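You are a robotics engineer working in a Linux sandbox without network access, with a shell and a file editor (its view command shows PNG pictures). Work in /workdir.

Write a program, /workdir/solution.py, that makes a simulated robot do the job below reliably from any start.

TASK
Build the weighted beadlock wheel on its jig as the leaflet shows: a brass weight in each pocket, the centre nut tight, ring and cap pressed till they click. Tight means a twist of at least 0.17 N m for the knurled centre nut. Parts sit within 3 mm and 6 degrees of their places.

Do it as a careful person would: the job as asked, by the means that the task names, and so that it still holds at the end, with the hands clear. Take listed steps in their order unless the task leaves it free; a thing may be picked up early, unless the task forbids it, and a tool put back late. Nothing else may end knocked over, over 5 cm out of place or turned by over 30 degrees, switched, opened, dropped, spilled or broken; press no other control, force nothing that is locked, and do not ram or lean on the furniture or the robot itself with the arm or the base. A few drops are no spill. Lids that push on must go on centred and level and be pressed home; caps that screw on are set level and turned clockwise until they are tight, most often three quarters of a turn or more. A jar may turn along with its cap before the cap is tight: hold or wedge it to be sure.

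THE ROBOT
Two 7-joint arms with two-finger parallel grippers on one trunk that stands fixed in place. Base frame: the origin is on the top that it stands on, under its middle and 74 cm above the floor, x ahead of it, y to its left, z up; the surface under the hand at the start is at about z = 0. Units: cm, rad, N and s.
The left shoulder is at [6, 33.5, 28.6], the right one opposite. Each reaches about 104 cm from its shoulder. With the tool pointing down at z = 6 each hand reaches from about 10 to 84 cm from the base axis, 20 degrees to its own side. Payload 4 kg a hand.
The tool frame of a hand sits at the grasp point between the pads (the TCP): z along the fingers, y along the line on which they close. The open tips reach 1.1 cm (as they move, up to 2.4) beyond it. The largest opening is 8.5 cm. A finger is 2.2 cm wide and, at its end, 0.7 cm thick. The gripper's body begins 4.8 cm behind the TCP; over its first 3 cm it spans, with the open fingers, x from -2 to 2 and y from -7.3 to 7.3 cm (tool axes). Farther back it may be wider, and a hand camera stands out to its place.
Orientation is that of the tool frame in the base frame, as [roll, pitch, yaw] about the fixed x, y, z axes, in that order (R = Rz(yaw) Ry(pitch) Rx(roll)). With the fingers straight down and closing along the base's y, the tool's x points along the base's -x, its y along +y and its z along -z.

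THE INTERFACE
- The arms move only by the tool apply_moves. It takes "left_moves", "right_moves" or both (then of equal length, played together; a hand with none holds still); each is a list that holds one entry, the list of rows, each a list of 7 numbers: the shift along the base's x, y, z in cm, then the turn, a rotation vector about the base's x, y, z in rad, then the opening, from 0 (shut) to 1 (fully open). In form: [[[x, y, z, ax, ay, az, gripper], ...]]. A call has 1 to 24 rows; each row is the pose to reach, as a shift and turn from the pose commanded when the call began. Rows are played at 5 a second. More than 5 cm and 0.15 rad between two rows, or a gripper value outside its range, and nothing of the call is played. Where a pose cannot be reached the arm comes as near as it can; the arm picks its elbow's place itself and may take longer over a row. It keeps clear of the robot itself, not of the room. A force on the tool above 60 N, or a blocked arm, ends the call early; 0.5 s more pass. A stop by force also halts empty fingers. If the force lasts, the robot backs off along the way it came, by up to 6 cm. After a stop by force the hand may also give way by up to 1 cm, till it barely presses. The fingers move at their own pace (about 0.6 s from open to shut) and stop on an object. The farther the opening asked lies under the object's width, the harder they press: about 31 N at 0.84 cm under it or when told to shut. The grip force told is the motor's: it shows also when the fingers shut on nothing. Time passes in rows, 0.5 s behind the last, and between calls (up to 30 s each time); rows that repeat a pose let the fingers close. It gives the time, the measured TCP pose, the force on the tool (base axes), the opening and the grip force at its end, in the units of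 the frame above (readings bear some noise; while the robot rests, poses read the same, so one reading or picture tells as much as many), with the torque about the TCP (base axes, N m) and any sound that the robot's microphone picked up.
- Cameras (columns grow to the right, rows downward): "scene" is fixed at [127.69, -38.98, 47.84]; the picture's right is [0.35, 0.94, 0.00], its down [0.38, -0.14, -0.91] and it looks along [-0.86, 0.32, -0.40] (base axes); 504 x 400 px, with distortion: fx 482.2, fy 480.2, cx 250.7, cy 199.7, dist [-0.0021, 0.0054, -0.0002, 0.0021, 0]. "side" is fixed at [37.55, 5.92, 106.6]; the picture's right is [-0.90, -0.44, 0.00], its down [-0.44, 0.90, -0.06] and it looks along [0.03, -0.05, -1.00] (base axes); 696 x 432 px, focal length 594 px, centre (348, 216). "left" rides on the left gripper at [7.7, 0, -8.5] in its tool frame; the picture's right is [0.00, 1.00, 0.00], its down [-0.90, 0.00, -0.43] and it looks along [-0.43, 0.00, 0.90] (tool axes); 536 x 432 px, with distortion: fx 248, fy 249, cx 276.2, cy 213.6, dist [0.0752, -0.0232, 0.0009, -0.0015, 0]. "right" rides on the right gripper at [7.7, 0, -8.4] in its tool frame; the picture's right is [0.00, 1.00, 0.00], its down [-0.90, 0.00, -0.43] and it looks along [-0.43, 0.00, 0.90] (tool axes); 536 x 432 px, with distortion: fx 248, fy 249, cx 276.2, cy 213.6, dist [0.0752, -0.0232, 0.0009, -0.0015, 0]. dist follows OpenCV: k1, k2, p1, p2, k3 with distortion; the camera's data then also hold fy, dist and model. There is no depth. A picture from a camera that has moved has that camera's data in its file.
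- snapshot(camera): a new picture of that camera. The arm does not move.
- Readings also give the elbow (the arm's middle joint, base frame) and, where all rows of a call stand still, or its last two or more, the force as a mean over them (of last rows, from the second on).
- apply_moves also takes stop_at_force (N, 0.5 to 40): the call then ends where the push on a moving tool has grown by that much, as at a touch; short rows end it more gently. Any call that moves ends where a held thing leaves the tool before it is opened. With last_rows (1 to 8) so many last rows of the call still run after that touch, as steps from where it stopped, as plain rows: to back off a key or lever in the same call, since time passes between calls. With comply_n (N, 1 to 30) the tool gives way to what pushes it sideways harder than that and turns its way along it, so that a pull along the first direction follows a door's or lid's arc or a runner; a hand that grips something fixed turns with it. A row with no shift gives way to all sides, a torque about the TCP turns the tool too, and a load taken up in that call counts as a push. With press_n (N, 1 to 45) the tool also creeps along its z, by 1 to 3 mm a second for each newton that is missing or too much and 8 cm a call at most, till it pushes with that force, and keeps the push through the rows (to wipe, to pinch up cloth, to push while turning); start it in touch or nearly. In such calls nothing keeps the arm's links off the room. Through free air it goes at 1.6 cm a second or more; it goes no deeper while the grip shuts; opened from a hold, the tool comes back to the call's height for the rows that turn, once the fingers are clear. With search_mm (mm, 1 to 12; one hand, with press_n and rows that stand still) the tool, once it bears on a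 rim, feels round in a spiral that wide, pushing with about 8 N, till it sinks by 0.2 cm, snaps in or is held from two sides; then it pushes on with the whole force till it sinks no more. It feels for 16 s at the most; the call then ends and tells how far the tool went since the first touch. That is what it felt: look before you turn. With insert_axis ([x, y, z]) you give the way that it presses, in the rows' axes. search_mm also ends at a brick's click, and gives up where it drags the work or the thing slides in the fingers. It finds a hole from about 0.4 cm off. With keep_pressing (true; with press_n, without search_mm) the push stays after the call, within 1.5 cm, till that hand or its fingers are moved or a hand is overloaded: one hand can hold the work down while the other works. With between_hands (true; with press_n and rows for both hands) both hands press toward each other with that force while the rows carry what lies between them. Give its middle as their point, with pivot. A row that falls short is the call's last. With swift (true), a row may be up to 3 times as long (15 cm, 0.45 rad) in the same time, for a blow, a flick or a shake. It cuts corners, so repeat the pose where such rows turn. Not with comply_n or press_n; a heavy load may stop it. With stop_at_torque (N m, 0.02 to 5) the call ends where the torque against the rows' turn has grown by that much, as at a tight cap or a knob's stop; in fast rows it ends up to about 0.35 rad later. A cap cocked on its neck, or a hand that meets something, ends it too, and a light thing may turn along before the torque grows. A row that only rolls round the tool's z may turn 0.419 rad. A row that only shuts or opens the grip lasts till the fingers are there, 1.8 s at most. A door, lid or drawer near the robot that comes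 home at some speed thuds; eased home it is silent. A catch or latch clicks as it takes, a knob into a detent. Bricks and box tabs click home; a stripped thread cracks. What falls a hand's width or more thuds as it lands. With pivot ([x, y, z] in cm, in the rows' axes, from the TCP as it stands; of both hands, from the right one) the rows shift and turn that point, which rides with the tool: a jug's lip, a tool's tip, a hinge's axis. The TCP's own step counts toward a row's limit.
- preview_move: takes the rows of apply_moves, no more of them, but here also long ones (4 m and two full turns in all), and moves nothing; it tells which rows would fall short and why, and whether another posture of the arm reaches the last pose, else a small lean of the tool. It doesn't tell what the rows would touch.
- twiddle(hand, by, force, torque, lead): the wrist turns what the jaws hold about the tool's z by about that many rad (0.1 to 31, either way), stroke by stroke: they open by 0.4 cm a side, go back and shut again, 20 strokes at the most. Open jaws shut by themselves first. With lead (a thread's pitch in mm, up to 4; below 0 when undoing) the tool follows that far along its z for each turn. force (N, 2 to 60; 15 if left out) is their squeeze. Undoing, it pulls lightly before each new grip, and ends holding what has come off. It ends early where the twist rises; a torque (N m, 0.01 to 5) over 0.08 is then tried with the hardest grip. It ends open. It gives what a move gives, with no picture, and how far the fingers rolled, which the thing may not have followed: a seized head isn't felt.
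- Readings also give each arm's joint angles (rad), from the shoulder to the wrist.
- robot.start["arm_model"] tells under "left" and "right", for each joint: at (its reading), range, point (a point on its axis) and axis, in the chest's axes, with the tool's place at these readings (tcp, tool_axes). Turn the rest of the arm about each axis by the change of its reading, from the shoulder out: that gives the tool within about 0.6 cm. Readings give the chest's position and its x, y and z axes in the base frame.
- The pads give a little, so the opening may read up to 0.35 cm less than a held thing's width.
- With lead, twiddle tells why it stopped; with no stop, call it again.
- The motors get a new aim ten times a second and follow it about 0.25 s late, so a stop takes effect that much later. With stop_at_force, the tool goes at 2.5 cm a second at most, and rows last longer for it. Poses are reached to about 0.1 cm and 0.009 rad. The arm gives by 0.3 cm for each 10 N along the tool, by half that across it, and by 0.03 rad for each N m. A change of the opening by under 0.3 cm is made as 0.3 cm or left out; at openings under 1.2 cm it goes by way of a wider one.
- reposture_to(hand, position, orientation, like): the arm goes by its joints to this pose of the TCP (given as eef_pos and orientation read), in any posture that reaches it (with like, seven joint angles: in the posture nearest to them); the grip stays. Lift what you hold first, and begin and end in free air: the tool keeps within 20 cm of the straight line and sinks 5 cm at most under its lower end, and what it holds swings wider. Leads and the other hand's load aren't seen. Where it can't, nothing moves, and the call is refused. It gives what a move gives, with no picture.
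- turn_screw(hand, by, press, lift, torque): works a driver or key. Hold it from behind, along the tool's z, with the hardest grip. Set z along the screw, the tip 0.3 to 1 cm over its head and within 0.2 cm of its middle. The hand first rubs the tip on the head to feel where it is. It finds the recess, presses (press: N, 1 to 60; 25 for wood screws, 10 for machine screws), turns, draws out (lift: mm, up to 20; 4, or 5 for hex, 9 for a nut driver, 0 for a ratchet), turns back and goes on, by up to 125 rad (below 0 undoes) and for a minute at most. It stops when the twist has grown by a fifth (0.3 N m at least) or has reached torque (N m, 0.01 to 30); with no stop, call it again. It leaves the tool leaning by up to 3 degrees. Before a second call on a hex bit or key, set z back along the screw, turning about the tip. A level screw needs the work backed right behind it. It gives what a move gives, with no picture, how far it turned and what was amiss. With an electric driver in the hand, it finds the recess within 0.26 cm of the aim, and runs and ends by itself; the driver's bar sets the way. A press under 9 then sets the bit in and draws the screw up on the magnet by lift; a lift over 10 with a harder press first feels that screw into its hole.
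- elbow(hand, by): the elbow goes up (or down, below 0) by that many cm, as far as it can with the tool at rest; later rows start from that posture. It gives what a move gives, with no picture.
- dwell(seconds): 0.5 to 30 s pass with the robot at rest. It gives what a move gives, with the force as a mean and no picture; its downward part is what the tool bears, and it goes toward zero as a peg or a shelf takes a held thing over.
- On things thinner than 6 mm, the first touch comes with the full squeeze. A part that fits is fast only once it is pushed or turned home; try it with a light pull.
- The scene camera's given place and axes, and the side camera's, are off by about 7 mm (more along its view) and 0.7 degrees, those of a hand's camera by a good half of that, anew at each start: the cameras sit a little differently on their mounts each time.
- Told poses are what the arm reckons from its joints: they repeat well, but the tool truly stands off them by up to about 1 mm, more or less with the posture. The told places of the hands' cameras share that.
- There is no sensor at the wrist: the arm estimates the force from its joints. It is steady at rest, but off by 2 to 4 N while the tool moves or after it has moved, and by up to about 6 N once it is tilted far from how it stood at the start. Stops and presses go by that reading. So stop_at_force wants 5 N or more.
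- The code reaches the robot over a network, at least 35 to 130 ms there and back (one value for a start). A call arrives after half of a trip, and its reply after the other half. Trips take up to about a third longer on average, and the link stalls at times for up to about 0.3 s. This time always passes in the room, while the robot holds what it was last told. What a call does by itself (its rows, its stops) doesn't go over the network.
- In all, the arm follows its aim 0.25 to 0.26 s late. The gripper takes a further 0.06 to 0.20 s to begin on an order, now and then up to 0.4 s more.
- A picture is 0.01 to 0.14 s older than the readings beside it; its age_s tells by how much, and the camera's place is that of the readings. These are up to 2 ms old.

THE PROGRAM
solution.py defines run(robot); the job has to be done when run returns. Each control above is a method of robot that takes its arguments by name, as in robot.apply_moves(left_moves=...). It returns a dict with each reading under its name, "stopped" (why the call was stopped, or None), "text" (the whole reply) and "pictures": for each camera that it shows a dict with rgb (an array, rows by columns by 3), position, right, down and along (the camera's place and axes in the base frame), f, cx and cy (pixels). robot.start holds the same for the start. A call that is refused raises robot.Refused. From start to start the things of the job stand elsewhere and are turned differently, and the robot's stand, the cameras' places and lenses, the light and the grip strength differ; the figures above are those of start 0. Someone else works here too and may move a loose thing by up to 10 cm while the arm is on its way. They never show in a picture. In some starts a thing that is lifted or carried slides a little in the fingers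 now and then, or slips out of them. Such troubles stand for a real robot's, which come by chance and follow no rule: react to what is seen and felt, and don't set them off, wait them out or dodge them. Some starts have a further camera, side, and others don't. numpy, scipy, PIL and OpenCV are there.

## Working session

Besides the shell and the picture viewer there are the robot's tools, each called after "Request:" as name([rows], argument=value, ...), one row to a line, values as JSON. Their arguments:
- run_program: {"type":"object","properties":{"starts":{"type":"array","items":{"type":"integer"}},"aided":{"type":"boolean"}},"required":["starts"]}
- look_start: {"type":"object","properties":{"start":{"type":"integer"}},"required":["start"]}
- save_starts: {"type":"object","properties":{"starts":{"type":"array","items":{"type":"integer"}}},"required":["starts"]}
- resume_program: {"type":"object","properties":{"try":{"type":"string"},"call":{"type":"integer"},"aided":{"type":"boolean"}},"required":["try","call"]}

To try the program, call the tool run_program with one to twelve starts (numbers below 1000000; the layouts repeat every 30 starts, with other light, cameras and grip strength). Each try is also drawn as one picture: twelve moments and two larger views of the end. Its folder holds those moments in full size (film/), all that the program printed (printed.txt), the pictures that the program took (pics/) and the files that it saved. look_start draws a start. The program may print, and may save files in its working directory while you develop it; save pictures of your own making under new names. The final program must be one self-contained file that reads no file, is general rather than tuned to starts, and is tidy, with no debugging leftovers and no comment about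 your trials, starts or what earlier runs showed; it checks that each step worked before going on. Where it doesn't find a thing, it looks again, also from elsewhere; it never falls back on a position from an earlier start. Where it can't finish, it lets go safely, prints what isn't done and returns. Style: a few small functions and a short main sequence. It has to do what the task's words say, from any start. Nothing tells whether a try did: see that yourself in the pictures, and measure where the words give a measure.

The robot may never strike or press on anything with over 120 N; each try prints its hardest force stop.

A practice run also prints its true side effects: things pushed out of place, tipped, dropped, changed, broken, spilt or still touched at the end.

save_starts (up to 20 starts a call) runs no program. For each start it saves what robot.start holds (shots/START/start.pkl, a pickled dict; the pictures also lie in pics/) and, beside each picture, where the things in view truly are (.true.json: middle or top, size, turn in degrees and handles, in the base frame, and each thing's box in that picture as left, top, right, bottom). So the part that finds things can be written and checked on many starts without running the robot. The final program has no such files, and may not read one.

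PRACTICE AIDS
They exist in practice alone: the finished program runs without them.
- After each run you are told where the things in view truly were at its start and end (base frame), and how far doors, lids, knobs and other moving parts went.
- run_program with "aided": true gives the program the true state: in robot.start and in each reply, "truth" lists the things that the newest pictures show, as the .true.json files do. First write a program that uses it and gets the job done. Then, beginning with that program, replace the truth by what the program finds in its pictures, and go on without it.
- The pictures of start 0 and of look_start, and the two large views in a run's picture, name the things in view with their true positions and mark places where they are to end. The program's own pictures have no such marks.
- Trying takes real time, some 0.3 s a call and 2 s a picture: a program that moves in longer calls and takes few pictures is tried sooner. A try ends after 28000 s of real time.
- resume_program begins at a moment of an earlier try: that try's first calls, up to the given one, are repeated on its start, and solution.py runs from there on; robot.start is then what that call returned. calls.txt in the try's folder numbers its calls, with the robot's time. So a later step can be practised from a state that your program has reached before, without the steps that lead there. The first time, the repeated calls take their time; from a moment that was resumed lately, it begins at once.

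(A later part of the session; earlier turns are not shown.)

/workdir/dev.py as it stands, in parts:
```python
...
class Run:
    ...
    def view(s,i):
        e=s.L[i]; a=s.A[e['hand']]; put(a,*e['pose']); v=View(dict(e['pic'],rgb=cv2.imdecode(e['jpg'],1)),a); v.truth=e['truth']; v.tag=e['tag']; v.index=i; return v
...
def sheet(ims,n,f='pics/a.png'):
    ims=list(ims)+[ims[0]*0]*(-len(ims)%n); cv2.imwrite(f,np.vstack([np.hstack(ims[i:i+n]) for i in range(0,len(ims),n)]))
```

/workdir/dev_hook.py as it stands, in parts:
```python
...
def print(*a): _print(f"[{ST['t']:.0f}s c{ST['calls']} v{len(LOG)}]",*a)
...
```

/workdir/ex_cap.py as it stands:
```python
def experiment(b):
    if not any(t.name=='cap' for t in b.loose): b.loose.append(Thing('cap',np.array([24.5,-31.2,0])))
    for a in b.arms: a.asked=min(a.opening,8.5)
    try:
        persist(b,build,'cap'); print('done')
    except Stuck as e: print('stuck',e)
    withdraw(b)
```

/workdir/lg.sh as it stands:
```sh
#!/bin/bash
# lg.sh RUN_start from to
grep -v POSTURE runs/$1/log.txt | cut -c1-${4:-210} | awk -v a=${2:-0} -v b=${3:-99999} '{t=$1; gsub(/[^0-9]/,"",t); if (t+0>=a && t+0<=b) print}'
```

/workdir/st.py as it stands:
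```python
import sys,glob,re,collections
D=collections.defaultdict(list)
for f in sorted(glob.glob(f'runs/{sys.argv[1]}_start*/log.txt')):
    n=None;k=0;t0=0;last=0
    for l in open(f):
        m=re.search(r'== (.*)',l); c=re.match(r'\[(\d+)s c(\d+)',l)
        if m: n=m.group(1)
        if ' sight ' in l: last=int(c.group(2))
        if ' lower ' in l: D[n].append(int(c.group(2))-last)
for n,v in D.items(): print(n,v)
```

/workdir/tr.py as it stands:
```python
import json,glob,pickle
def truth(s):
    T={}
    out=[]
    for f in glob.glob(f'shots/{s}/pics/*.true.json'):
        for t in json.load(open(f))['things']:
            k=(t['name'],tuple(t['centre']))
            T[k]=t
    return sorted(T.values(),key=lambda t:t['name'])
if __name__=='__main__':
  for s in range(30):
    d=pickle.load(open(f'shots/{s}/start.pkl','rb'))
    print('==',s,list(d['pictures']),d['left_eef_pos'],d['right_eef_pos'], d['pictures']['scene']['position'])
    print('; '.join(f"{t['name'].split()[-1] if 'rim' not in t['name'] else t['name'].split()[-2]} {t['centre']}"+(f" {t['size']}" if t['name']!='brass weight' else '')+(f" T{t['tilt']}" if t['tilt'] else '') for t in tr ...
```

```bash
cd /workdir && ./lg.sh 028_start130 0 99999 250 | grep -v "row [0-9]*: F"
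```

```text
[269s c4 v2]   inspect hub[39.25 12.25] -> hub[39.43 12.02  0.  ] q0.28 err[0.03 0.02 0.  ]
[278s c13 v4]   sight -0.15 q0.18 err[0.07 0.   0.  ] o1.39
[280s c14 v4]   picked right rel0.0 tilt0 off0 gap1.1 o1.39 load hub[-0.09  0.    3.67] ax[ 0. -0. -1.] q0.00
[283s c17 v4] dropped hub [34. 10.  0.]
[293s c21 v6]   inspect cap[ 68.5  -23.75] -> cap[ 68.54 -23.85   0.  ] q0.50 err[-0.06 -0.05  0.  ]
[302s c29 v8]   sight -0.48 q0.35 err[-0.08 -0.03  0.  ] o2.28
[303s c30 v8]   picked right rel0.0 tilt0 off0 gap1.1 o2.28 load cap[0.03 0.   2.7 ] ax[ 0. -0. -1.] q0.00
[307s c33 v8] dropped cap [ 64. -20.   0.]
[315s c37 v10]   inspect weight[ 38.75 -19.5 ] -> weight[ 38.82 -19.37   0.  ] q0.46 err[-0.08  0.03  0.  ]
[324s c46 v12]   sight -0.03 q0.49 err[-0.05 -0.06  0.  ] T1 o1.09
[326s c47 v12]   picked right rel0.0 tilt0 off0 gap1.1 o1.09 load weight[-0.03  0.    3.81] ax[ 0.  0. -1.] q0.00
[329s c50 v12] dropped weight [ 40. -18.   0.]
[337s c54 v14]   inspect nut[62. -7.] -> nut[62.11 -7.24  0.  ] q0.47 err[ 0.01 -0.04 -0.04]
[356s c64 v16]   sight 0.00 q0.40 err[-0.05  0.04 -0.03] T1 o2.4
[357s c65 v16]   picked right rel1.7 tilt0.62 off0 gap1.1 o2.4 load nut[0.88 0.   2.68] ax[-0.58 -0.   -0.82] q0.00
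[369s c68 v16] dropped nut [ 56. -30.   0.]
[452s c106 v32] stock tyre[14. 15.]0.87 hub[36.  9.]0.97 disc[ 45. -27.]0.65 ring[66. 10.]0.81 cap[ 64. -20.]0.81 plate[16. -9.]0.93 inner rim[62. -1.]0.77 outer rim[41.  2.]0.66 nut[ 54. -29.]0.81 weight[54. -8.]0.77 weight[ 48. -14.]0.73 weight[24.
[463s c110 v34]   inspect hub[35.75  9.25] -> hub[34.9   9.17  1.32] ax[ 0.99 -0.03 -0.11] q0.27 err[ 0.17  0.25 -0.03] T97
[475s c119 v36]   sight -0.69 q0.10 err[ 0.18  0.03 -0.03] T97 o1.39
[477s c120 v36]   picked left rel0.7 tilt0.62 off0 gap1.1 o1.39 load hub[-2.06  0.    3.17] ax[ 0.88 -0.   -0.48] q0.00
[498s c127 v36]   put down hub[ 42. -18.   0.] q0.00
[524s c135 v38]   inspect hub[ 42. -18.] -> hub[ 41.9  -18.06   0.  ] q0.26 err[-0.    0.04  0.  ]
[534s c144 v40]   sight -0.09 q0.16 err[-0.02 -0.08  0.  ] o1.39
[536s c145 v40]   picked right rel0.0 tilt0 off0 gap1.1 o1.39 load hub[-0.01  0.    3.75] ax[ 0. -0. -1.] q0.00
[543s c150 v40]   put down hub[ 42. -16.   0.] q0.00
[552s c154 v42]   inspect nut[ 54.5 -29. ] -> nut[ 53.91 -28.45   1.14] ax[ 0.52 -0.85  0.  ] q0.46 err[-0.09  0.1  -0.06] T90
[558s c161 v44]   sight -0.06 q0.36 err[-0.02 -0.01 -0.06] T90 o2.36
[560s c162 v44]   picked right rel-1.1 tilt0 off0 gap1.1 o2.36 load nut[-1.33  0.    1.84] ax[ 1.    0.   -0.01] q0.00
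[569s c167 v44]   put down nut[ 52.   -22.     1.14] ax[ 0.8   0.59 -0.  ] q0.00
[576s c171 v46]   inspect nut[ 52. -22.] -> nut[ 51.9  -21.9    1.14] ax[0.81 0.59 0.  ] q0.45 err[-0.09 -0.04 -0.06] T90
[587s c180 v48]   sight 0.18 q0.35 err[-0.1  -0.19 -0.06] T90 o2.36
[589s c181 v48]   picked right rel0.4 tilt0.62 off0 gap1.1 o2.36 load nut[-1.   0.   2.7] ax[ 0.81 -0.   -0.58] q0.00
[604s c187 v48]   put down nut[ 56. -16.   0.] q0.00
[616s c192 v50]   inspect nut[ 56. -16.] -> nut[ 56.02 -15.96   0.  ] q0.46 err[ 0.02  0.04 -0.04]
[625s c200 v52]   sight -0.03 q0.45 err[-0.03 -0.06 -0.03] o2.36
[626s c201 v52]   picked right rel0.0 tilt0 off0 gap1.1 o2.36 load nut[-0.03  0.    2.63] ax[ 0. -0. -1.] q0.00
[633s c206 v52]   put down nut[ 54. -14.   0.] q0.00
[641s c210 v54]   inspect cap[ 63.75 -20.  ] -> cap[ 63.76 -20.16   0.  ] q0.49 err[-0.04 -0.06  0.  ]
[651s c219 v56]   sight 0.03 q0.37 err[-0.1 -0.1 -0. ] o2.28
[652s c220 v56]   picked right rel0.0 tilt0 off0 gap1.1 o2.28 load cap[-0.07  0.    2.66] ax[ 0.01  0.   -1.  ] q0.00
[660s c225 v56]   put down cap[ 60. -16.   0.] q0.00
[660s c225 v56] == hub
[668s c229 v58]   inspect hub[ 42. -16.] -> hub[ 42.04 -16.     0.  ] q0.26 err[-0.06  0.    0.  ]
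[678s c238 v60]   sight -0.06 q0.17 err[-0.07 -0.04 -0.1 ] o1.39
[680s c239 v60]   picked right rel0.0 tilt0 off0 gap1.1 o1.39 load hub[-0.05  0.    3.79] ax[ 0.  0. -1.] q0.00
[681s c241 v61]   sight -0.15 q0.24 err[-0.1  -0.06 -0.14] o1.39
[699s c250 v61]     ~  r {'press_n': 10, 'stop_at_torque': 0.3} [44.96, -4.33, 6.21] F [-3.8, -2.2, 5.8] [] 
[702s c251 v61]     ~  r {'press_n': 10} [44.99, -4.36, 6.1] F [-4.3, -2.7, 8.7] [] 
[713s c256 v61]     ~  r {'press_n': 10, 'stop_at_torque': 0.3} [45.14, -4.44, 5.99] F [-3.9, 0.1, 10.2] [] 
[715s c257 v61]     ~  r {'press_n': 10} [45.14, -4.45, 5.98] F [-3.4, 0.6, 8.3] [] 
[727s c264 v63]   inspect weight[54. -8.] -> weight[53.99 -8.    0.  ] q0.46 err[-0.01  0.    0.  ]
[734s c268 v65]   inspect weight[ 47.6  -13.86] -> weight[ 47.57 -13.88   0.  ] q0.45 err[-0.03  0.02  0.  ]
[744s c272 v67]   inspect weight[24.25  4.75] -> weight[24.07  4.7   0.  ] q0.44 err[-0.03  0.1   0.  ]
[752s c276 v69]   inspect weight[ 26.5 -14.5] -> weight[ 26.35 -14.39   0.  ] q0.52 err[-0.05  0.01  0.  ]
[759s c280 v71]   inspect weight[18.   -2.25] -> weight[17.9  -2.29  0.  ] q0.44 err[-0.1   0.01  0.  ]
[767s c284 v73]   inspect weight[ 33.25 -20.  ] -> weight[ 34.17 -20.     0.52] ax[-0.95 -0.31  0.  ] q0.31 err[-0.08  0.06 -0.08] T90
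[767s c284 v73] done
[772s c286 v73] wall 655 cpu 33 MB 299
```

```bash
cd /workdir
cat src/*.py dev_hook.py > solution.py
```

```text
(no output)
```

Request:
run_program(starts=[126,123,124,152,161,175,157,167], aided=true)

```text
start 126: the program ran to its end; ended at 1475 s after 912 calls; force stops 0; side effects: none; picture: runs/029_start126/film.png
truly, at the start (base frame, cm): hex hub middle [32.9, -3.4, 3.9], turned -108.0 degrees; brass disc middle [22.1, -47.2, 0.4], turned 30.0 degrees; inner rim middle [14.2, -8.9, 0.9], turned 141.0 degrees; trail tyre middle [37.0, 24.7, 1.9], turned -135.0 degrees; retaining plate middle [36.2, -10.5, 0.6], turned -60.0 degrees; spoked outer rim middle [4.2, -13.8, 0.6], turned 31.0 degrees; brass weight middle [26.4, -7.4, 1.9], turned 170.0 degrees; brass weight middle [15.7, 0.3, 1.1], turned -22.0 degrees; brass weight middle [33.4, 9.1, 1.1], turned 3.0 degrees; brass weight middle [26.4, -13.2, 1.9], turned 111.0 degrees; brass weight middle [10.6, 6.0, 1.1], turned 115.0 degrees; beadlock ring middle [27.7, -31.1, 2.5], turned -105.0 degrees; knurled centre nut middle [36.3, -49.7, 0.8], turned -24.0 degrees; hub cap middle [37.5, -27.8, 0.6], turned -16.0 degrees; leaflet middle [56.4, -18.0, 13.3], turned -82.0 degrees; ring rest middle [28.7, -27.0, 1.1], turned -105.0 degrees
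truly, at the end (base frame, cm): hex hub middle [25.5, -10.0, 6.1], turned -90.0 degrees; brass disc middle [25.5, -10.0, 3.7], turned 125.0 degrees; inner rim middle [25.5, -10.0, 4.9], turned 153.0 degrees; trail tyre middle [25.4, -10.0, 6.3], turned 171.0 degrees; retaining plate middle [25.5, -10.0, 7.2], turned -46.0 degrees; spoked outer rim middle [25.5, -10.0, 8.4], turned 58.0 degrees; brass weight middle [25.4, -8.5, 5.5], turned -54.0 degrees; brass weight middle [26.9, -10.7, 5.5], turned 19.0 degrees; brass weight middle [25.5, -11.6, 5.5], turned -31.0 degrees; beadlock ring middle [25.6, -30.1, 1.7], turned -132.0 degrees; knurled centre nut middle [36.3, -49.7, 0.8], turned -24.0 degrees; hub cap middle [37.5, -27.8, 0.6], turned -16.0 degrees

start 123: the program ran to its end; ended at 1121 s after 555 calls; force stops 0; side effects: none; picture: runs/029_start123/film.png
truly, at the start (base frame, cm): hex hub middle [26.8, -32.2, 3.9], turned 161.0 degrees; brass disc middle [20.4, -14.8, 0.4], turned -96.0 degrees; inner rim middle [31.8, 9.4, 0.9], turned -26.0 degrees; trail tyre middle [28.2, 33.1, 1.9], turned 55.0 degrees; retaining plate middle [4.3, 23.7, 0.6], turned -138.0 degrees; spoked outer rim middle [31.1, -26.0, 0.6], turned 85.0 degrees; brass weight middle [22.6, 1.1, 1.9], turned -61.0 degrees; brass weight middle [8.6, 14.0, 1.1], turned -159.0 degrees; brass weight middle [10.5, -8.7, 1.1], turned -105.0 degrees; brass weight middle [13.7, -4.6, 1.1], turned -52.0 degrees; brass weight middle [6.9, 5.5, 1.1], turned -146.0 degrees; brass weight middle [13.6, 7.9, 1.1], turned -82.0 degrees; beadlock ring middle [33.3, -16.0, 2.5], turned -91.0 degrees; knurled centre nut middle [17.3, -21.4, 0.8], turned -81.0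 degrees; hub cap middle [26.3, -8.4, 0.6], turned -152.0 degrees; leaflet middle [50.2, -3.2, 13.3], turned -96.0 degrees
truly, at the end (base frame, cm): hex hub middle [20.5, 0.0, 6.1], turned 145.0 degrees; brass disc middle [20.5, 0.0, 3.6], turned -87.0 degrees; inner rim middle [20.5, 0.0, 4.9], turned -48.0 degrees; trail tyre middle [20.5, 0.0, 6.3], turned 62.0 degrees; retaining plate middle [20.5, -0.1, 7.1], turned 24.0 degrees; spoked outer rim middle [20.5, 0.0, 8.4], turned 172.0 degrees; brass weight middle [21.0, 1.4, 5.5], turned -12.0 degrees; brass weight middle [22.0, 0.3, 5.5], turned 136.0 degrees; brass weight middle [20.0, -1.5, 5.5], turned -123.0 degrees; brass weight middle [19.5, 1.1, 5.5], turned 75.0 degrees; brass weight middle [21.6, -1.1, 5.5], turned 80.0 degrees; brass weight middle [19.0, -0.3, 5.5], turned 20.0 degrees; beadlock ring middle [20.5, 0.0, 8.9], turned -52.0 degrees; knurled centre nut middle [20.5, 0.0, 9.7], turned -98.0 degrees; hub cap middle [20.5, 0.0, 10.7], turned -153.0 degrees

start 124: the program ran to its end; ended at 997 s after 516 calls; force stops 0; side effects: none; picture: runs/029_start124/film.png
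truly, at the start (base frame, cm): hex hub middle [31.4, -3.2, 4.7], turned 86.0 degrees; brass disc middle [28.4, -25.6, 0.4], turned 73.0 degrees; inner rim middle [20.6, -8.4, 0.9], turned -152.0 degrees; trail tyre middle [39.0, 37.2, 1.9], turned 101.0 degrees; retaining plate middle [15.9, 18.7, 0.6], turned 97.0 degrees; spoked outer rim middle [20.3, 1.7, 0.6], turned 163.0 degrees; brass weight middle [40.3, -8.3, 1.1], turned -99.0 degrees; brass weight middle [34.7, 8.0, 1.1], turned 78.0 degrees; brass weight middle [17.7, 34.0, 1.1], turned 85.0 degrees; brass weight middle [7.0, 13.0, 1.1], turned -68.0 degrees; brass weight middle [46.2, 18.6, 1.1], turned -99.0 degrees; brass weight middle [45.7, 3.0, 1.1], turned -29.0 degrees; beadlock ring middle [40.3, -24.3, 2.5], turned -95.0 degrees; knurled centre nut middle [21.5, -25.5, 0.8], turned -16.0 degrees; hub cap middle [38.9, 3.0, 0.6], turned 54.0 degrees; leaflet middle [62.7, -0.1, 13.3], turned -81.0 degrees
truly, at the end (base frame, cm): hex hub middle [30.5, 0.0, 6.1], turned 85.0 degrees; brass disc middle [30.5, 0.0, 3.6], turned 82.0 degrees; inner rim middle [30.5, 0.0, 4.9], turned -144.0 degrees; trail tyre middle [30.5, 0.0, 6.3], turned 32.0 degrees; retaining plate middle [30.5, 0.0, 7.1], turned 64.0 degrees; spoked outer rim middle [30.5, 0.0, 8.4], turned -103.0 degrees; beadlock ring middle [30.5, 0.0, 8.9], turned -139.0 degrees; knurled centre nut middle [30.5, 0.0, 9.7], turned -28.0 degrees; hub cap middle [30.5, 0.0, 10.7], turned -2.0 degrees

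start 152: the program ran to its end; ended at 1415 s after 732 calls; force stops 2, the hardest at 61 N; side effects: none; picture: runs/029_start152/film.png
truly, at the start (base frame, cm): hex hub middle [43.3, 19.2, 3.9], turned -107.0 degrees; brass disc middle [15.3, -3.5, 0.4], turned -25.0 degrees; inner rim middle [14.2, 23.9, 0.9], turned 101.0 degrees; trail tyre middle [43.9, 34.3, 1.9], turned -71.0 degrees; retaining plate middle [35.8, 8.3, 0.6], turned 79.0 degrees; spoked outer rim middle [15.6, -20.7, 0.6], turned 0.0 degrees; brass weight middle [41.3, 7.7, 1.1], turned -10.0 degrees; brass weight middle [16.2, 4.5, 1.1], turned -65.0 degrees; brass weight middle [16.8, 10.0, 1.1], turned -96.0 degrees; brass weight middle [27.6, -9.7, 1.1], turned 81.0 degrees; brass weight middle [35.4, 15.8, 1.1], turned 33.0 degrees; brass weight middle [28.0, 40.6, 1.1], turned 48.0 degrees; beadlock ring middle [37.1, -15.4, 2.5], turned -86.0 degrees; knurled centre nut middle [30.0, 1.1, 0.8], turned 12.0 degrees; hub cap middle [25.6, -32.1, 0.6], turned -66.0 degrees; leaflet middle [57.4, 2.2, 13.3], turned -94.0 degrees
truly, at the end (base frame, cm): hex hub middle [25.5, 5.0, 6.1], turned -94.0 degrees; brass disc middle [25.5, 5.0, 3.6], turned -20.0 degrees; inner rim middle [25.5, 5.0, 4.9], turned 45.0 degrees; trail tyre middle [25.5, 5.0, 6.3], turned -138.0 degrees; retaining plate middle [25.5, 5.0, 7.1], turned 57.0 degrees; spoked outer rim middle [25.5, 5.0, 8.4], turned 10.0 degrees; brass weight middle [25.1, 6.5, 5.5], turned 50.0 degrees; brass weight middle [26.6, 6.1, 5.5], turned -103.0 degrees; brass weight middle [24.0, 5.4, 5.5], turned -5.0 degrees; brass weight middle [27.0, 4.6, 5.5], turned 18.0 degrees; brass weight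 middle [24.3, 3.9, 5.5], turned 11.0 degrees; brass weight middle [25.9, 3.6, 5.5], turned 67.0 degrees; beadlock ring middle [25.5, 5.0, 8.9], turned -77.0 degrees; knurled centre nut middle [25.5, 5.0, 9.7], turned 100.0 degrees; hub cap middle [25.5, 5.0, 10.7], turned -51.0 degrees

start 161: the program ran to its end; ended at 1008 s after 510 calls; force stops 0; side effects: none; picture: runs/029_start161/film.png
truly, at the start (base frame, cm): hex hub middle [18.2, -21.4, 3.9], turned -145.0 degrees; brass disc middle [39.8, -29.9, 0.4], turned 175.0 degrees; inner rim middle [41.2, 14.4, 0.9], turned -135.0 degrees; trail tyre middle [44.8, 30.4, 1.9], turned 6.0 degrees; retaining plate middle [20.1, 13.6, 0.6], turned -158.0 degrees; spoked outer rim middle [41.1, -0.4, 0.6], turned 162.0 degrees; brass weight middle [47.3, -2.4, 1.1], turned 6.0 degrees; brass weight middle [14.7, 2.2, 1.1], turned 179.0 degrees; brass weight middle [21.8, -6.8, 1.1], turned 28.0 degrees; brass weight middle [53.0, 16.7, 1.1], turned -8.0 degrees; brass weight middle [31.8, 6.1, 0.5], turned 168.0 degrees; brass weight middle [43.5, 21.7, 1.1], turned 83.0 degrees; beadlock ring middle [39.0, -21.2, 2.5], turned -90.0 degrees; knurled centre nut middle [23.5, -29.0, 0.8], turned -48.0 degrees; hub cap middle [20.9, -15.8, 0.6], turned -18.0 degrees; leaflet middle [61.4, -7.7, 13.3], turned -92.0 degrees
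truly, at the end (base frame, cm): hex hub middle [30.5, 0.0, 6.1], turned -96.0 degrees; brass disc middle [30.5, 0.0, 3.6], turned -143.0 degrees; inner rim middle [30.5, 0.0, 4.9], turned -140.0 degrees; trail tyre middle [30.6, 0.0, 6.3], turned -49.0 degrees; retaining plate middle [30.5, 0.0, 7.1], turned 176.0 degrees; spoked outer rim middle [30.5, 0.0, 8.4], turned 134.0 degrees; brass weight middle [31.7, 1.0, 5.5], turned 6.0 degrees; brass weight middle [29.1, 0.5, 5.5], turned 13.0 degrees; brass weight middle [31.9, -0.5, 5.5], turned -55.0 degrees; brass weight middle [30.8, -1.5, 5.5], turned 158.0 degrees; brass weight middle [30.3, 1.5, 5.5], turned 178.0 degrees; brass weight middle [29.3, -1.0, 5.5], turned -38.0 degrees; beadlock ring middle [30.5, 0.0, 8.9], turned -140.0 degrees; knurled centre nut middle [30.5, 0.0, 9.7], turned -71.0 degrees; hub cap middle [30.5, 0.0, 10.7], turned 1.0 degrees

start 175: the program ran to its end; ended at 1323 s after 698 calls; force stops 0; side effects: none; picture: runs/029_start175/film.png
truly, at the start (base frame, cm): hex hub middle [24.1, -31.3, 3.9], turned -56.0 degrees; brass disc middle [20.1, -10.6, 0.4], turned -78.0 degrees; inner rim middle [15.7, 0.1, 0.9], turned 93.0 degrees; trail tyre middle [35.0, 29.9, 1.9], turned -16.0 degrees; retaining plate middle [16.2, 28.9, 0.6], turned 99.0 degrees; spoked outer rim middle [8.1, -43.5, 0.6], turned -58.0 degrees; brass weight middle [26.0, -18.6, 1.1], turned 89.0 degrees; brass weight middle [31.1, 17.9, 1.1], turned 71.0 degrees; brass weight middle [35.0, 2.9, 1.1], turned -95.0 degrees; brass weight middle [22.8, 32.1, 1.1], turned 10.0 degrees; brass weight middle [39.8, 13.5, 1.1], turned -163.0 degrees; brass weight middle [20.3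, -9.2, 1.8], turned -125.0 degrees; beadlock ring middle [37.2, -26.1, 2.5], turned -89.0 degrees; knurled centre nut middle [30.7, -9.2, 0.8], turned -155.0 degrees; hub cap middle [28.3, 0.9, 0.6], turned -17.0 degrees; leaflet middle [54.1, -5.2, 13.3], turned -88.0 degrees
truly, at the end (base frame, cm): hex hub middle [25.5, -5.0, 6.1], turned -33.0 degrees; brass disc middle [25.6, -5.0, 3.6], turned -100.0 degrees; inner rim middle [25.5, -5.0, 4.9], turned 90.0 degrees; trail tyre middle [25.5, -5.0, 6.3], turned -77.0 degrees; retaining plate middle [25.5, -5.0, 7.1], turned 59.0 degrees; spoked outer rim middle [25.5, -5.0, 8.4], turned 37.0 degrees; brass weight middle [26.9, -5.7, 5.5], turned 138.0 degrees; brass weight middle [25.5, -6.5, 5.5], turned 9.0 degrees; brass weight middle [24.2, -4.2, 5.5], turned 4.0 degrees; brass weight middle [26.9, -4.2, 5.5], turned -72.0 degrees; brass weight middle [24.1, -5.7, 5.5], turned 177.0 degrees; brass weight middle [25.5, -3.4, 5.5], turned -101.0 degrees; beadlock ring middle [25.5, -5.0, 8.9], turned -125.0 degrees; knurled centre nut middle [25.5, -5.0, 9.7], turned -170.0 degrees; hub cap middle [25.5, -5.0, 10.7], turned -79.0 degrees

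start 157: the program ran to its end; ended at 1145 s after 613 calls; force stops 0; side effects: none; picture: runs/029_start157/film.png
truly, at the start (base frame, cm): hex hub middle [11.8, 3.2, 3.9], turned -8.0 degrees; brass disc middle [21.3, -42.0, 0.4], turned 51.0 degrees; inner rim middle [32.4, -1.7, 0.9], turned 135.0 degrees; trail tyre middle [31.1, 21.2, 1.9], turned -88.0 degrees; retaining plate middle [32.8, 11.2, 0.6], turned 11.0 degrees; spoked outer rim middle [8.5, -20.1, 0.6], turned 11.0 degrees; brass weight middle [24.5, 31.9, 1.1], turned 172.0 degrees; brass weight middle [20.6, 35.1, 1.1], turned -166.0 degrees; brass weight middle [7.1, 8.9, 1.1], turned -73.0 degrees; brass weight middle [35.0, -19.0, 1.1], turned 47.0 degrees; brass weight middle [11.7, -2.7, 1.1], turned -126.0 degrees; brass weight middle [7.2, 1.5, 1.1], turned 134.0 degrees; beadlock ring middle [29.4, -24.3, 2.5], turned -92.0 degrees; knurled centre nut middle [18.0, -30.9, 0.8], turned 124.0 degrees; hub cap middle [34.9, -36.7, 0.6], turned 154.0 degrees; leaflet middle [51.1, -0.8, 13.3], turned -94.0 degrees
truly, at the end (base frame, cm): hex hub middle [20.5, -5.0, 6.1], turned -95.0 degrees; brass disc middle [20.5, -5.0, 3.6], turned 56.0 degrees; inner rim middle [20.5, -5.0, 4.9], turned 111.0 degrees; trail tyre middle [20.5, -5.0, 6.3], turned -138.0 degrees; retaining plate middle [20.5, -5.0, 7.1], turned -25.0 degrees; spoked outer rim middle [20.5, -5.0, 8.4], turned 90.0 degrees; brass weight middle [19.9, -3.6, 5.5], turned 167.0 degrees; brass weight middle [22.0, -5.3, 5.5], turned 70.0 degrees; brass weight middle [19.5, -6.3, 5.5], turned -118.0 degrees; brass weight middle [21.4, -3.9, 5.5], turned -73.0 degrees; brass weight middle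 [19.0, -4.8, 5.5], turned 28.0 degrees; beadlock ring middle [20.5, -5.0, 8.9], turned -70.0 degrees; knurled centre nut middle [20.5, -5.0, 9.7], turned 39.0 degrees; hub cap middle [20.5, -5.0, 10.7], turned -135.0 degrees

start 167: the program ran to its end; ended at 959 s after 529 calls; force stops 0; side effects: none; picture: runs/029_start167/film.png
truly, at the start (base frame, cm): hex hub middle [40.0, -15.0, 3.9], turned -2.0 degrees; brass disc middle [54.2, -8.1, 0.4], turned -32.0 degrees; inner rim middle [40.4, 8.5, 0.9], turned 47.0 degrees; trail tyre middle [17.5, 7.9, 1.9], turned 96.0 degrees; retaining plate middle [9.0, -15.7, 0.6], turned -41.0 degrees; spoked outer rim middle [75.3, 9.5, 0.6], turned 66.0 degrees; brass weight middle [54.7, -7.5, 1.8], turned 104.0 degrees; brass weight middle [44.7, -1.3, 1.9], turned 151.0 degrees; brass weight middle [18.3, -18.4, 1.1], turned 158.0 degrees; brass weight middle [31.0, -12.7, 1.1], turned 112.0 degrees; brass weight middle [55.6, -21.8, 1.1], turned 160.0 degrees; brass weight middle [60.9, -10.0, 1.1], turned 69.0 degrees; beadlock ring middle [62.0, 7.7, 2.5], turned -4.0 degrees; knurled centre nut middle [61.0, -17.4, 0.8], turned 83.0 degrees; hub cap middle [73.1, -11.9, 0.6], turned 5.0 degrees; leaflet middle [43.8, 28.5, 13.3], turned 2.0 degrees
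truly, at the end (base frame, cm): hex hub middle [45.0, -4.5, 6.1], turned -4.0 degrees; brass disc middle [45.0, -4.5, 3.6], turned -34.0 degrees; inner rim middle [45.0, -4.5, 4.9], turned 21.0 degrees; trail tyre middle [45.0, -4.5, 6.3], turned 112.0 degrees; retaining plate middle [45.0, -4.5, 7.1], turned -5.0 degrees; spoked outer rim middle [45.0, -4.5, 8.4], turned -128.0 degrees; brass weight middle [43.8, -3.6, 5.5], turned 107.0 degrees; brass weight middle [45.2, -3.0, 5.5], turned -112.0 degrees; brass weight middle [46.4, -3.9, 5.5], turned -164.0 degrees; brass weight middle [44.8, -6.0, 5.5], turned 70.0 degrees; brass weight middle [43.6, -5.0, 5.5], turned -57.0 degrees; beadlock ring middle [45.0, -4.5, 8.9], turned -53.0 degrees; knurled centre nut middle [45.0, -4.5, 9.7], turned 78.0 degrees; hub cap middle [45.0, -4.5, 10.7], turned 24.0 degrees; leaflet middle [43.8, 28.5, 13.3], turned 2.0 degrees; ring rest middle [57.8, 8.0, 1.1], turned -4.0 degrees
```

```bash
cd /workdir; for s in 126 123 124 152 161 175 157 167; do echo "--- $s"; grep -h "Trying\|Stopped\|built\|wall\|Traceback\|out of reach\|reposture\|left the tool\|thud\|blocked\|above 60\|overload" runs/029_start$s/log.txt | cut -c1-220; done; python3 st.py 029
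```

```text
--- 126
[271s c158 v51]     ~  r  [33.51, -42.65, 7.03] F [-2.6, -0.1, -1.1] ['row 7: the held thing left the tool'] 
[271s c158 v51] Trying again, as the disc slipped out of the fingers.
[622s c403 v101] Trying again, as the weight did not go down to its seat.
[631s c407 v101]     ~  l  [17.97, -4.02, 4.67] F [0.9, -1.1, 0.0] ['row 5: the held thing left the tool'] 
[631s c407 v101] Trying again, as the weight slipped out of the fingers.
[873s c556 v136] Trying again, as the weight has slid in the fingers.
[1028s c676 v152] Trying again, as the tyre has slid in the fingers.
[1130s c745 v165] Trying again, as the fingers missed the ring.
[1468s c910 v237] Stopped, as the ring was not found. Not done: ring, nut, cap.
[1475s c912 v237] wall 2044 cpu 68 MB 421
--- 123
[829s c484 v112]     ~  r  [20.51, -0.05, 13.17] F [0.6, -1.8, -0.2] ['row 2: the held thing left the tool'] 
[1113s c553 v122] The wheel is built.
[1121s c555 v122] wall 2049 cpu 36 MB 345
--- 124
[710s c451 v110]     ~  r  [30.46, -0.17, 12.94] F [-1.9, 2.7, -0.4] ['row 2: the held thing left the tool'] 
[991s c515 v120] The wheel is built.
[996s c516 v120] wall 1979 cpu 30 MB 346
--- 152
[282s c140 v37] Trying again, as the hub did not go into its socket.
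[495s c266 v63]     ~  l  [32.24, 25.96, 4.97] F [-0.4, 0.5, 0.2] ['row 1: the held thing left the tool'] 
[495s c266 v63] Trying again, as the weight slipped out of the fingers.
[1286s c666 v159] Trying again, as the cap has moved.
[1409s c731 v182] The wheel is built.
[1415s c732 v182] wall 2544 cpu 50 MB 399
--- 161
[732s c446 v110]     ~  r  [30.49, 0.03, 13.09] F [3.1, -2.3, 0.2] ['row 2: the held thing left the tool'] 
[1002s c509 v120] The wheel is built.
[1008s c510 v120] wall 1958 cpu 28 MB 346
--- 175
[166s c85 v35] Trying again, as the fingers met something beside the weight.
[908s c561 v129]     ~  r  [25.42, -5.06, 13.07] F [0.7, 1.0, -1.3] ['row 2: the held thing left the tool'] 
[1190s c628 v141] Trying again, as the fingers missed the cap.
[1316s c696 v164] The wheel is built.
[1323s c698 v164] wall 2370 cpu 47 MB 381
--- 157
[822s c524 v120]     ~  l  [20.39, -5.06, 12.95] F [-0.1, 0.1, 0.0] ['row 2: the held thing left the tool'] 
[1139s c611 v134] The wheel is built.
[1145s c613 v134] wall 2146 cpu 38 MB 345
--- 167
[684s c465 v118]     ~  l  [44.95, -4.49, 12.49] F [0.1, -0.9, -1.4] ['row 2: the held thing left the tool'] 
[956s c528 v128] The wheel is built.
[959s c529 v128] wall 1905 cpu 31 MB 343
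disc [5, 6, 4, 6, 6, 6, 6, 6]
inner rim [6, 5, 6, 6, 6, 6, 5, 5]
weight [13, 7, 11, 11, 13, 5, 3, 5, 5, 5, 9, 23, 5, 5, 5, 5, 37, 57, 5, 3, 5, 3, 5, 3, 25, 5, 4, 5, 9, 5, 5, 5, 7, 17, 7, 5, 4, 13, 5, 15, 5, 7, 19, 7, 13, 17, 5, 9]
plate [5, 4, 4, 4, 5, 5, 3, 3]
tyre [6, 7, 6, 6, 15, 8, 6, 5]
outer rim [5, 5, 4, 5, 4, 5, 4, 5]
ring [3, 5, 5, 5, 5, 4, 3]
nut [5, 5, 5, 5, 5, 5, 3]
```

```bash
cd /workdir && grep -n "== ring" runs/029_start126/log.txt | head -1; awk '/== ring/{f=1} f' runs/029_start126/log.txt | cut -c1-220 | head -50
```

```text
219:[1103s c729 v162] == ring
[1103s c729 v162] == ring
[1119s c735 v164]   inspect ring[ 27.5  -31.25] -> ring[ 27.66 -31.09   2.2 ] q0.54 err[-0.04  0.01 -0.05]
[1130s c745 v165] Trying again, as the fingers missed the ring.
[1130s c745 v165] == ring
[1136s c749 v167]   inspect ring[ 27.66 -31.09] -> None 
[1222s c790 v185] stock ring[ 26. -30.]0.54 cap[ 38. -28.]0.87 nut[ 36. -50.]0.82
[1240s c796 v187]   inspect ring[ 25.5 -30. ] -> None 
[1246s c800 v189]   inspect ring[ 29.75 -31.  ] -> None 
[1252s c804 v191]   inspect ring[ 27.5  -34.25] -> None 
[1326s c841 v207] stock ring[ 26. -30.]0.49 cap[ 38. -28.]0.87 nut[ 36. -50.]0.82
[1341s c846 v209]   inspect ring[ 25.5 -30. ] -> None 
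[1346s c850 v211]   inspect ring[ 29.75 -31.25] -> None 
[1352s c854 v213]   inspect ring[ 27.25 -34.25] -> None 
[1405s c879 v223]     ~ POSTURE left [1.813, 0.232, 1.04, 1.627, -0.202, 1.4, -1.899] [26.57, 1.29, 32.98]
[1438s c896 v231] stock ring[ 26. -30.]0.52 cap[ 38. -28.]0.86 nut[ 36. -50.]0.80
[1456s c902 v233]   inspect ring[ 25.5 -30. ] -> None 
[1462s c906 v235]   inspect ring[ 29.75 -31.25] -> None 
[1468s c910 v237]   inspect ring[ 29.   -27.25] -> None 
[1468s c910 v237] Stopped, as the ring was not found. Not done: ring, nut, cap.
[1475s c912 v237] wall 2044 cpu 68 MB 421
```

```bash
cd /workdir && sed -n 735,748p runs/029_start126/calls.txt | cut -c1-250; cat > t.py <<'EOF'
exec(open('dev.py').read())
R=Run('runs/029_start126'); ims=[]
for i in (162,163,164,165,166):
    v=R.view(i); tr=[x for x in v.truth if x['name']=='beadlock ring']; print(i,v.tag,v.hand[0],v.hand[2],tr and (tr[0]['centre'],tr[0]['tilt']))
    ims.append(cv2.resize(v.rgb[:,:,::-1],None,fx=.85,fy=.85))
sheet(ims,3)
EOF
python3 t.py
```

```text
735 1119.3 s snapshot
736 1121.0 s apply_moves
737 1121.1 s snapshot
738 1121.9 s apply_moves
739 1123.6 s apply_moves
740 1124.4 s apply_moves
741 1125.1 s apply_moves
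742 1125.9 s apply_moves
743 1127.8 s apply_moves
744 1129.2 s apply_moves
745 1130.3 s apply_moves
746 1131.6 s apply_moves
747 1131.7 s snapshot
748 1136.2 s apply_moves
162 close ring 162 27.50 -31.25 2.20 [ 27.71 -31.67   9.05] 3.96 ([27.7, -31.1, 2.5], 0)
163 close ring 162 27.50 -31.25 2.20 [ 27.69 -30.69   9.11] 3.96 ([27.7, -31.1, 2.5], 0)
164 hover ring [ 28.14 -30.41   8.41] 6.75 ([27.7, -31.1, 2.5], 0)
165 close ring 165 27.66 -31.09 2.20 [ 27.85 -30.59   9.04] 4.05 ([25.6, -30.1, 1.7], 33)
166 close ring 165 27.66 -31.09 2.20 [ 27.94 -31.58   9.03] 4.05 ([25.6, -30.1, 1.7], 33)
```

View /workdir/pics/a.png

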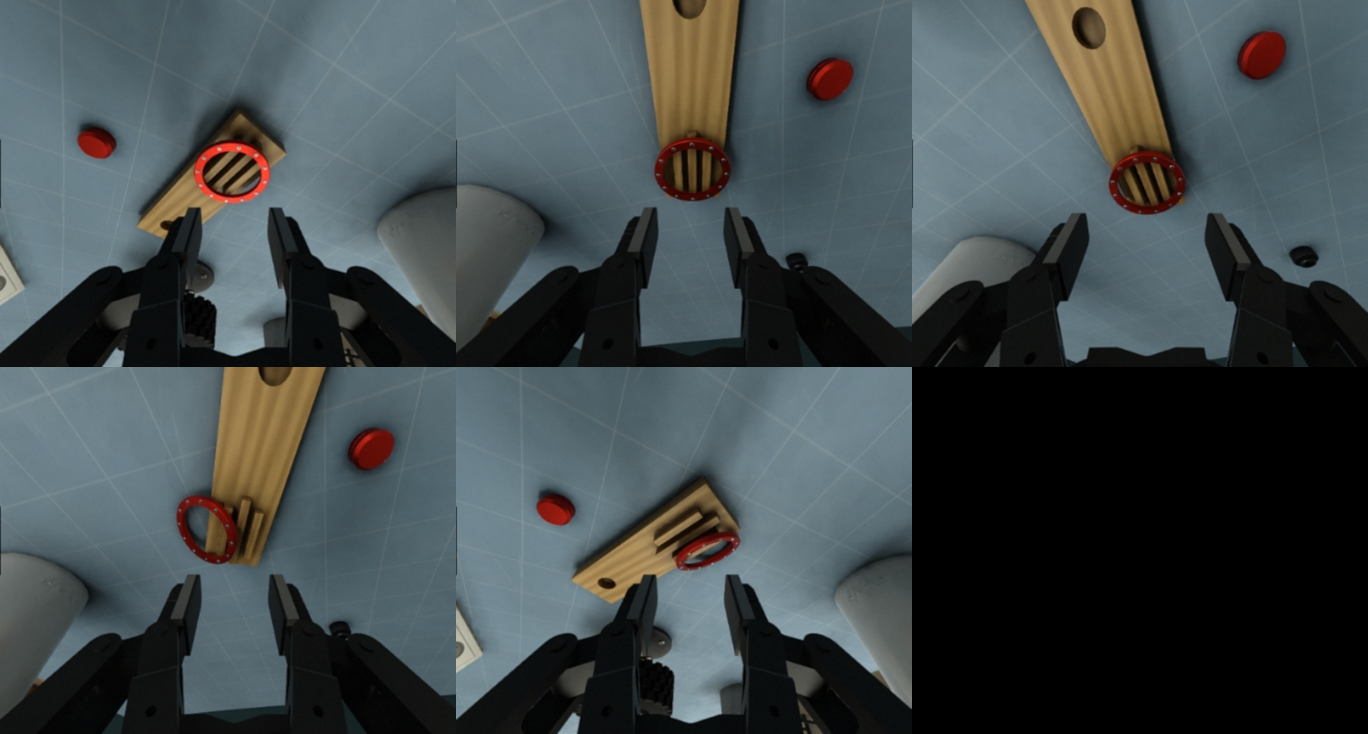

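```bash
cd /workdir && ./lg.sh 029_start175 1165 1290 200 | grep -v POST; ./lg.sh 029_start175 150 200 200; ./lg.sh 029_start152 1265 1400 200;  cat > t.py <<'EOF'
exec(open('dev.py').read())
for r in (126,175,152):
    R=Run(f'runs/029_start{r}'); last={}
    for i,e in enumerate(R.L):
        for x in e['truth'] or []:
            if x['name'] in ('beadlock ring','hub cap','knurled centre nut'):
                if x['name'] in last and np.linalg.norm(np.subtract(x['centre'],last[x['name']][0]))>.3 and x['centre'][2]<3: print(r,i,e['time'],e['tag'],x['name'],last[x['name']],x['centre'],x['yaw'])
                last[x['name']]=x['centre'],x['yaw'],i
EOF
python3 t.py
```

```text
[1167s c612 v138]     ~ twiddle r {'by': 12.5, 'lead': 1.25, 'force': 15, 'torque': 0.29} [25.46, -4.98, 11.5] F [-0.6, 1.7, -1.3] ['fingers rolled: 0.401', 'strokes: 2', 'stopped: the twist at the wr
[1169s c614 v138] == cap
[1176s c618 v140]   inspect cap[28.19  0.94] -> cap[28.21  0.94  0.  ] q0.59 err[-0.09  0.04  0.  ]
[1190s c628 v141] Trying again, as the fingers missed the cap.
[1190s c628 v141] == cap
[1200s c632 v143]   inspect cap[28.21  0.94] -> None 
[1272s c668 v159] stock cap[34. -3.]0.88
[1286s c672 v161]   inspect cap[34. -3.] -> cap[33.97 -3.03  0.  ] q0.60 err[-0.03  0.07  0.  ]
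[159s c80 v34]   inspect weight[22.5 -9. ] -> weight[21.45 -9.18  0.8 ] q0.30 err[1.15 0.02 0.1 ]
[165s c84 v35]     ~  r  [21.63, -8.9, 5.28] F [-0.3, -0.5, 1.9] ['row 5: F'] 
[166s c85 v35] Trying again, as the fingers met something beside the weight.
[166s c85 v35] == hub
[181s c91 v37]   inspect hub[ 24.25 -31.  ] -> hub[ 24.01 -31.3    0.  ] q0.32 err[-0.09  0.    0.  ]
[192s c100 v39]   sight -0.27 q0.17 err[-0.13 -0.03  0.  ] o1.41
[193s c101 v39]   picked right rel0.0 tilt0.35 off0 gap1.1 o1.41 load hub[1.   0.   3.84] ax[-0.35 -0.   -0.94] q0.00
[198s c104 v39]     ~  r  [26.41, -23.84, 3.94] F [0.2, 0.1, 1.1] ['row 10: F'] 
[200s c106 v39]   put down hub[ 26. -24.   0.] q0.00
[1273s c657 v156]     ~ twiddle r {'by': 12.5, 'lead': 1.25, 'force': 15, 'torque': 0.29} [25.45, 4.98, 11.53] F [-0.1, 0.2, 0.5] ['fingers rolled: 0.035', 'strokes: 2', 'stopped: the twist at the wri
[1275s c659 v156] == cap
[1284s c664 v158]   inspect cap[ 25.5 -32. ] -> cap[ 25.62 -32.16   0.  ] q0.54 err[ 0.02 -0.06  0.  ]
[1286s c666 v159] Trying again, as the cap has moved.
[1286s c666 v159] == cap
[1291s c670 v161]   inspect cap[ 25.62 -32.16] -> None 
[1367s c706 v177] stock cap[ 25. -26.]0.93
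[1384s c711 v179]   inspect cap[ 25.25 -26.  ] -> cap[ 25.14 -25.99   0.  ] q0.53 err[-0.06  0.11  0.  ]
[1392s c718 v181]   sight -0.21 q0.37 err[ 0.02  0.17 -0.  ] o2.27
[1394s c719 v181]   picked left rel0.0 tilt0 off0 gap1.1 o2.27 load cap[0.01 0.   2.76] ax[-0. -0. -1.] q0.00
[1397s c721 v182]   sight -0.12 q0.39 err[-0.01  0.06  0.  ] o2.27
126 165 1131.6 close ring 165 27.66 -31.09 2.20 beadlock ring ([27.7, -31.1, 2.5], -105.0, 164) [25.6, -30.1, 1.7] -132.0
175 133 938.0 close nut 133 36.00 -10.00 0.00 knurled centre nut ([30.7, -9.2, 0.8], -155.0, 132) [36.0, -10.1, 0.8] 166.0
175 141 1194.8 close cap 141 28.21 0.94 0.00 hub cap ([28.3, 0.9, 0.6], -17.0, 140) [34.0, -3.1, 0.6] -17.0
152 151 1046.7 close nut 151 36.00 2.00 0.00 knurled centre nut ([29.9, 1.0, 0.8], 11.0, 150) [36.0, 2.1, 0.8] 95.0
152 158 1286.4 hover cap hub cap ([25.6, -32.1, 0.6], -66.0, 157) [25.2, -26.1, 0.6] -68.0
```

```bash
cd /workdir && ./lg.sh 029_start152 170 345 230; ls runs/029_start126; ls runs/029_start126/film | head -3
```

```text
[179s c83 v34]   inspect hub[43. 19.] -> hub[43.23 19.21  0.  ] q0.27 err[-0.07  0.01  0.  ]
[188s c92 v36]   sight -0.09 q0.21 err[-0.07  0.1  -0.  ] o1.4
[189s c93 v36]   picked left rel-0.4 tilt0 off0 gap1.1 o1.4 load hub[-0.05  0.    3.71] ax[ 0.  0. -1.] q0.00
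[192s c95 v37]   sight -0.21 q0.12 err[-0.    0.05 -0.04] o1.4
[196s c96 v37]     ~  l  [25.46, 5.02, 7.84] F [0.6, 0.6, 0.9] ['row 14: F'] 
[202s c104 v37]     ~  l  [25.56, 4.95, 7.56] F [-0.2, 1.4, 3.1] ['row 2: the force on the tool passed its limit at 61 N (the readings are from after the stop)'] 
[210s c105 v37]     ~  l {'press_n': 10, 'stop_at_torque': 0.3} [25.65, 5.07, 7.59] F [1.3, 3.9, 9.9] [] 
[213s c109 v37]     ~  l  [25.67, 5.09, 7.6] F [-0.4, 1.5, 1.8] ['row 3: F'] 
[221s c110 v37]     ~  l {'press_n': 10, 'stop_at_torque': 0.3} [25.61, 4.93, 7.58] F [0.3, 1.6, 9.7] [] 
[224s c114 v37]     ~  l  [25.59, 4.92, 7.6] F [0.4, 2.0, 0.3] ['row 4: F'] 
[232s c115 v37]     ~  l {'press_n': 10, 'stop_at_torque': 0.3} [25.51, 5.07, 7.58] F [2.2, 2.2, 10.2] [] 
[236s c119 v37]     ~  l  [25.53, 5.1, 7.6] F [0.8, 0.1, 0.4] ['row 4: F'] 
[238s c120 v37]     ~  l {'press_n': 10, 'stop_at_torque': 0.3} [25.54, 5.05, 7.57] F [-0.6, 1.6, 0.9] ['row 4: the torque grew by the amount asked'] 
[242s c124 v37]     ~  l  [25.51, 5.1, 7.58] F [0.5, -0.8, 1.0] ['row 5: F'] 
[250s c125 v37]     ~  l {'press_n': 10, 'stop_at_torque': 0.3} [25.5, 5.17, 7.58] F [2.0, -3.5, 8.3] [] 
[254s c129 v37]     ~  l  [25.5, 5.1, 7.6] F [2.8, -1.3, 1.5] ['row 3: F'] 
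[261s c130 v37]     ~  l {'press_n': 10, 'stop_at_torque': 0.3} [25.33, 5.02, 7.58] F [0.7, 2.4, 10.3] [] 
[265s c134 v37]     ~  l  [25.4, 5.02, 7.6] F [-2.3, -2.1, 1.0] ['row 4: F'] 
[270s c135 v37]     ~  l {'press_n': 10, 'stop_at_torque': 0.3} [25.59, 5.16, 7.63] F [-0.3, -0.6, 1.5] ['row 17: the torque grew by the amount asked'] 
[274s c139 v37]     ~  l  [25.5, 5.08, 7.57] F [2.1, 2.5, 1.3] ['row 3: F'] 
[282s c140 v37]     ~  l {'press_n': 10, 'stop_at_torque': 0.3} [25.24, 5.07, 7.59] F [2.7, 4.2, 8.0] [] 
[282s c140 v37] Trying again, as the hub did not go into its socket.
[288s c144 v37]     ~  l  [35.96, 2.1, 5.4] F [0.5, 1.5, 1.1] ['row 1: the force on the tool passed its limit at 60 N (the readings are from after the stop)'] 
[289s c145 v37]     ~  l  [35.95, 2.11, 5.4] F [0.3, 1.5, 1.0] ['row 3: F'] 
[291s c147 v37]   put down hub[36.  2.  0.] q0.00
[291s c147 v37] == hub
[299s c151 v39]   inspect hub[36.  2.] -> hub[36.09  1.97  0.  ] q0.28 err[-0.01  0.07  0.  ]
[309s c160 v41]   sight -0.09 q0.18 err[-0.07  0.14  0.  ] o1.35
[311s c161 v41]   picked left rel0.0 tilt0 off0 gap1.1 o1.35 load hub[-0.02  0.    3.67] ax[ 0.01  0.01 -1.  ] q0.00
[312s c163 v42]   sight -0.12 q0.18 err[-0.09  0.12 -0.03] o1.35
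[321s c168 v42]     ~  l  [25.45, 5.12, 6.51] F [-0.1, 1.3, 1.7] ['row 10: F'] 
[326s c169 v42]     ~  l {'press_n': 10, 'stop_at_torque': 0.3} [25.49, 5.04, 5.81] F [-1.2, 3.3, 10.8] [] 
[329s c170 v42]     ~  l {'press_n': 10} [25.5, 5.05, 5.8] F [-1.5, 2.9, 9.3] [] 
[333s c173 v42] == disc
[339s c177 v44]   inspect disc[15.25 -3.25] -> disc[15.19 -3.4   0.  ] q0.48 err[-0.11  0.1  -0.06]
calls.txt
film
film.png
log.txt
map.npz
pics
printed.txt
solution.py
views.pkl
00_0s.png
01_54s.png
02_94s.png
```

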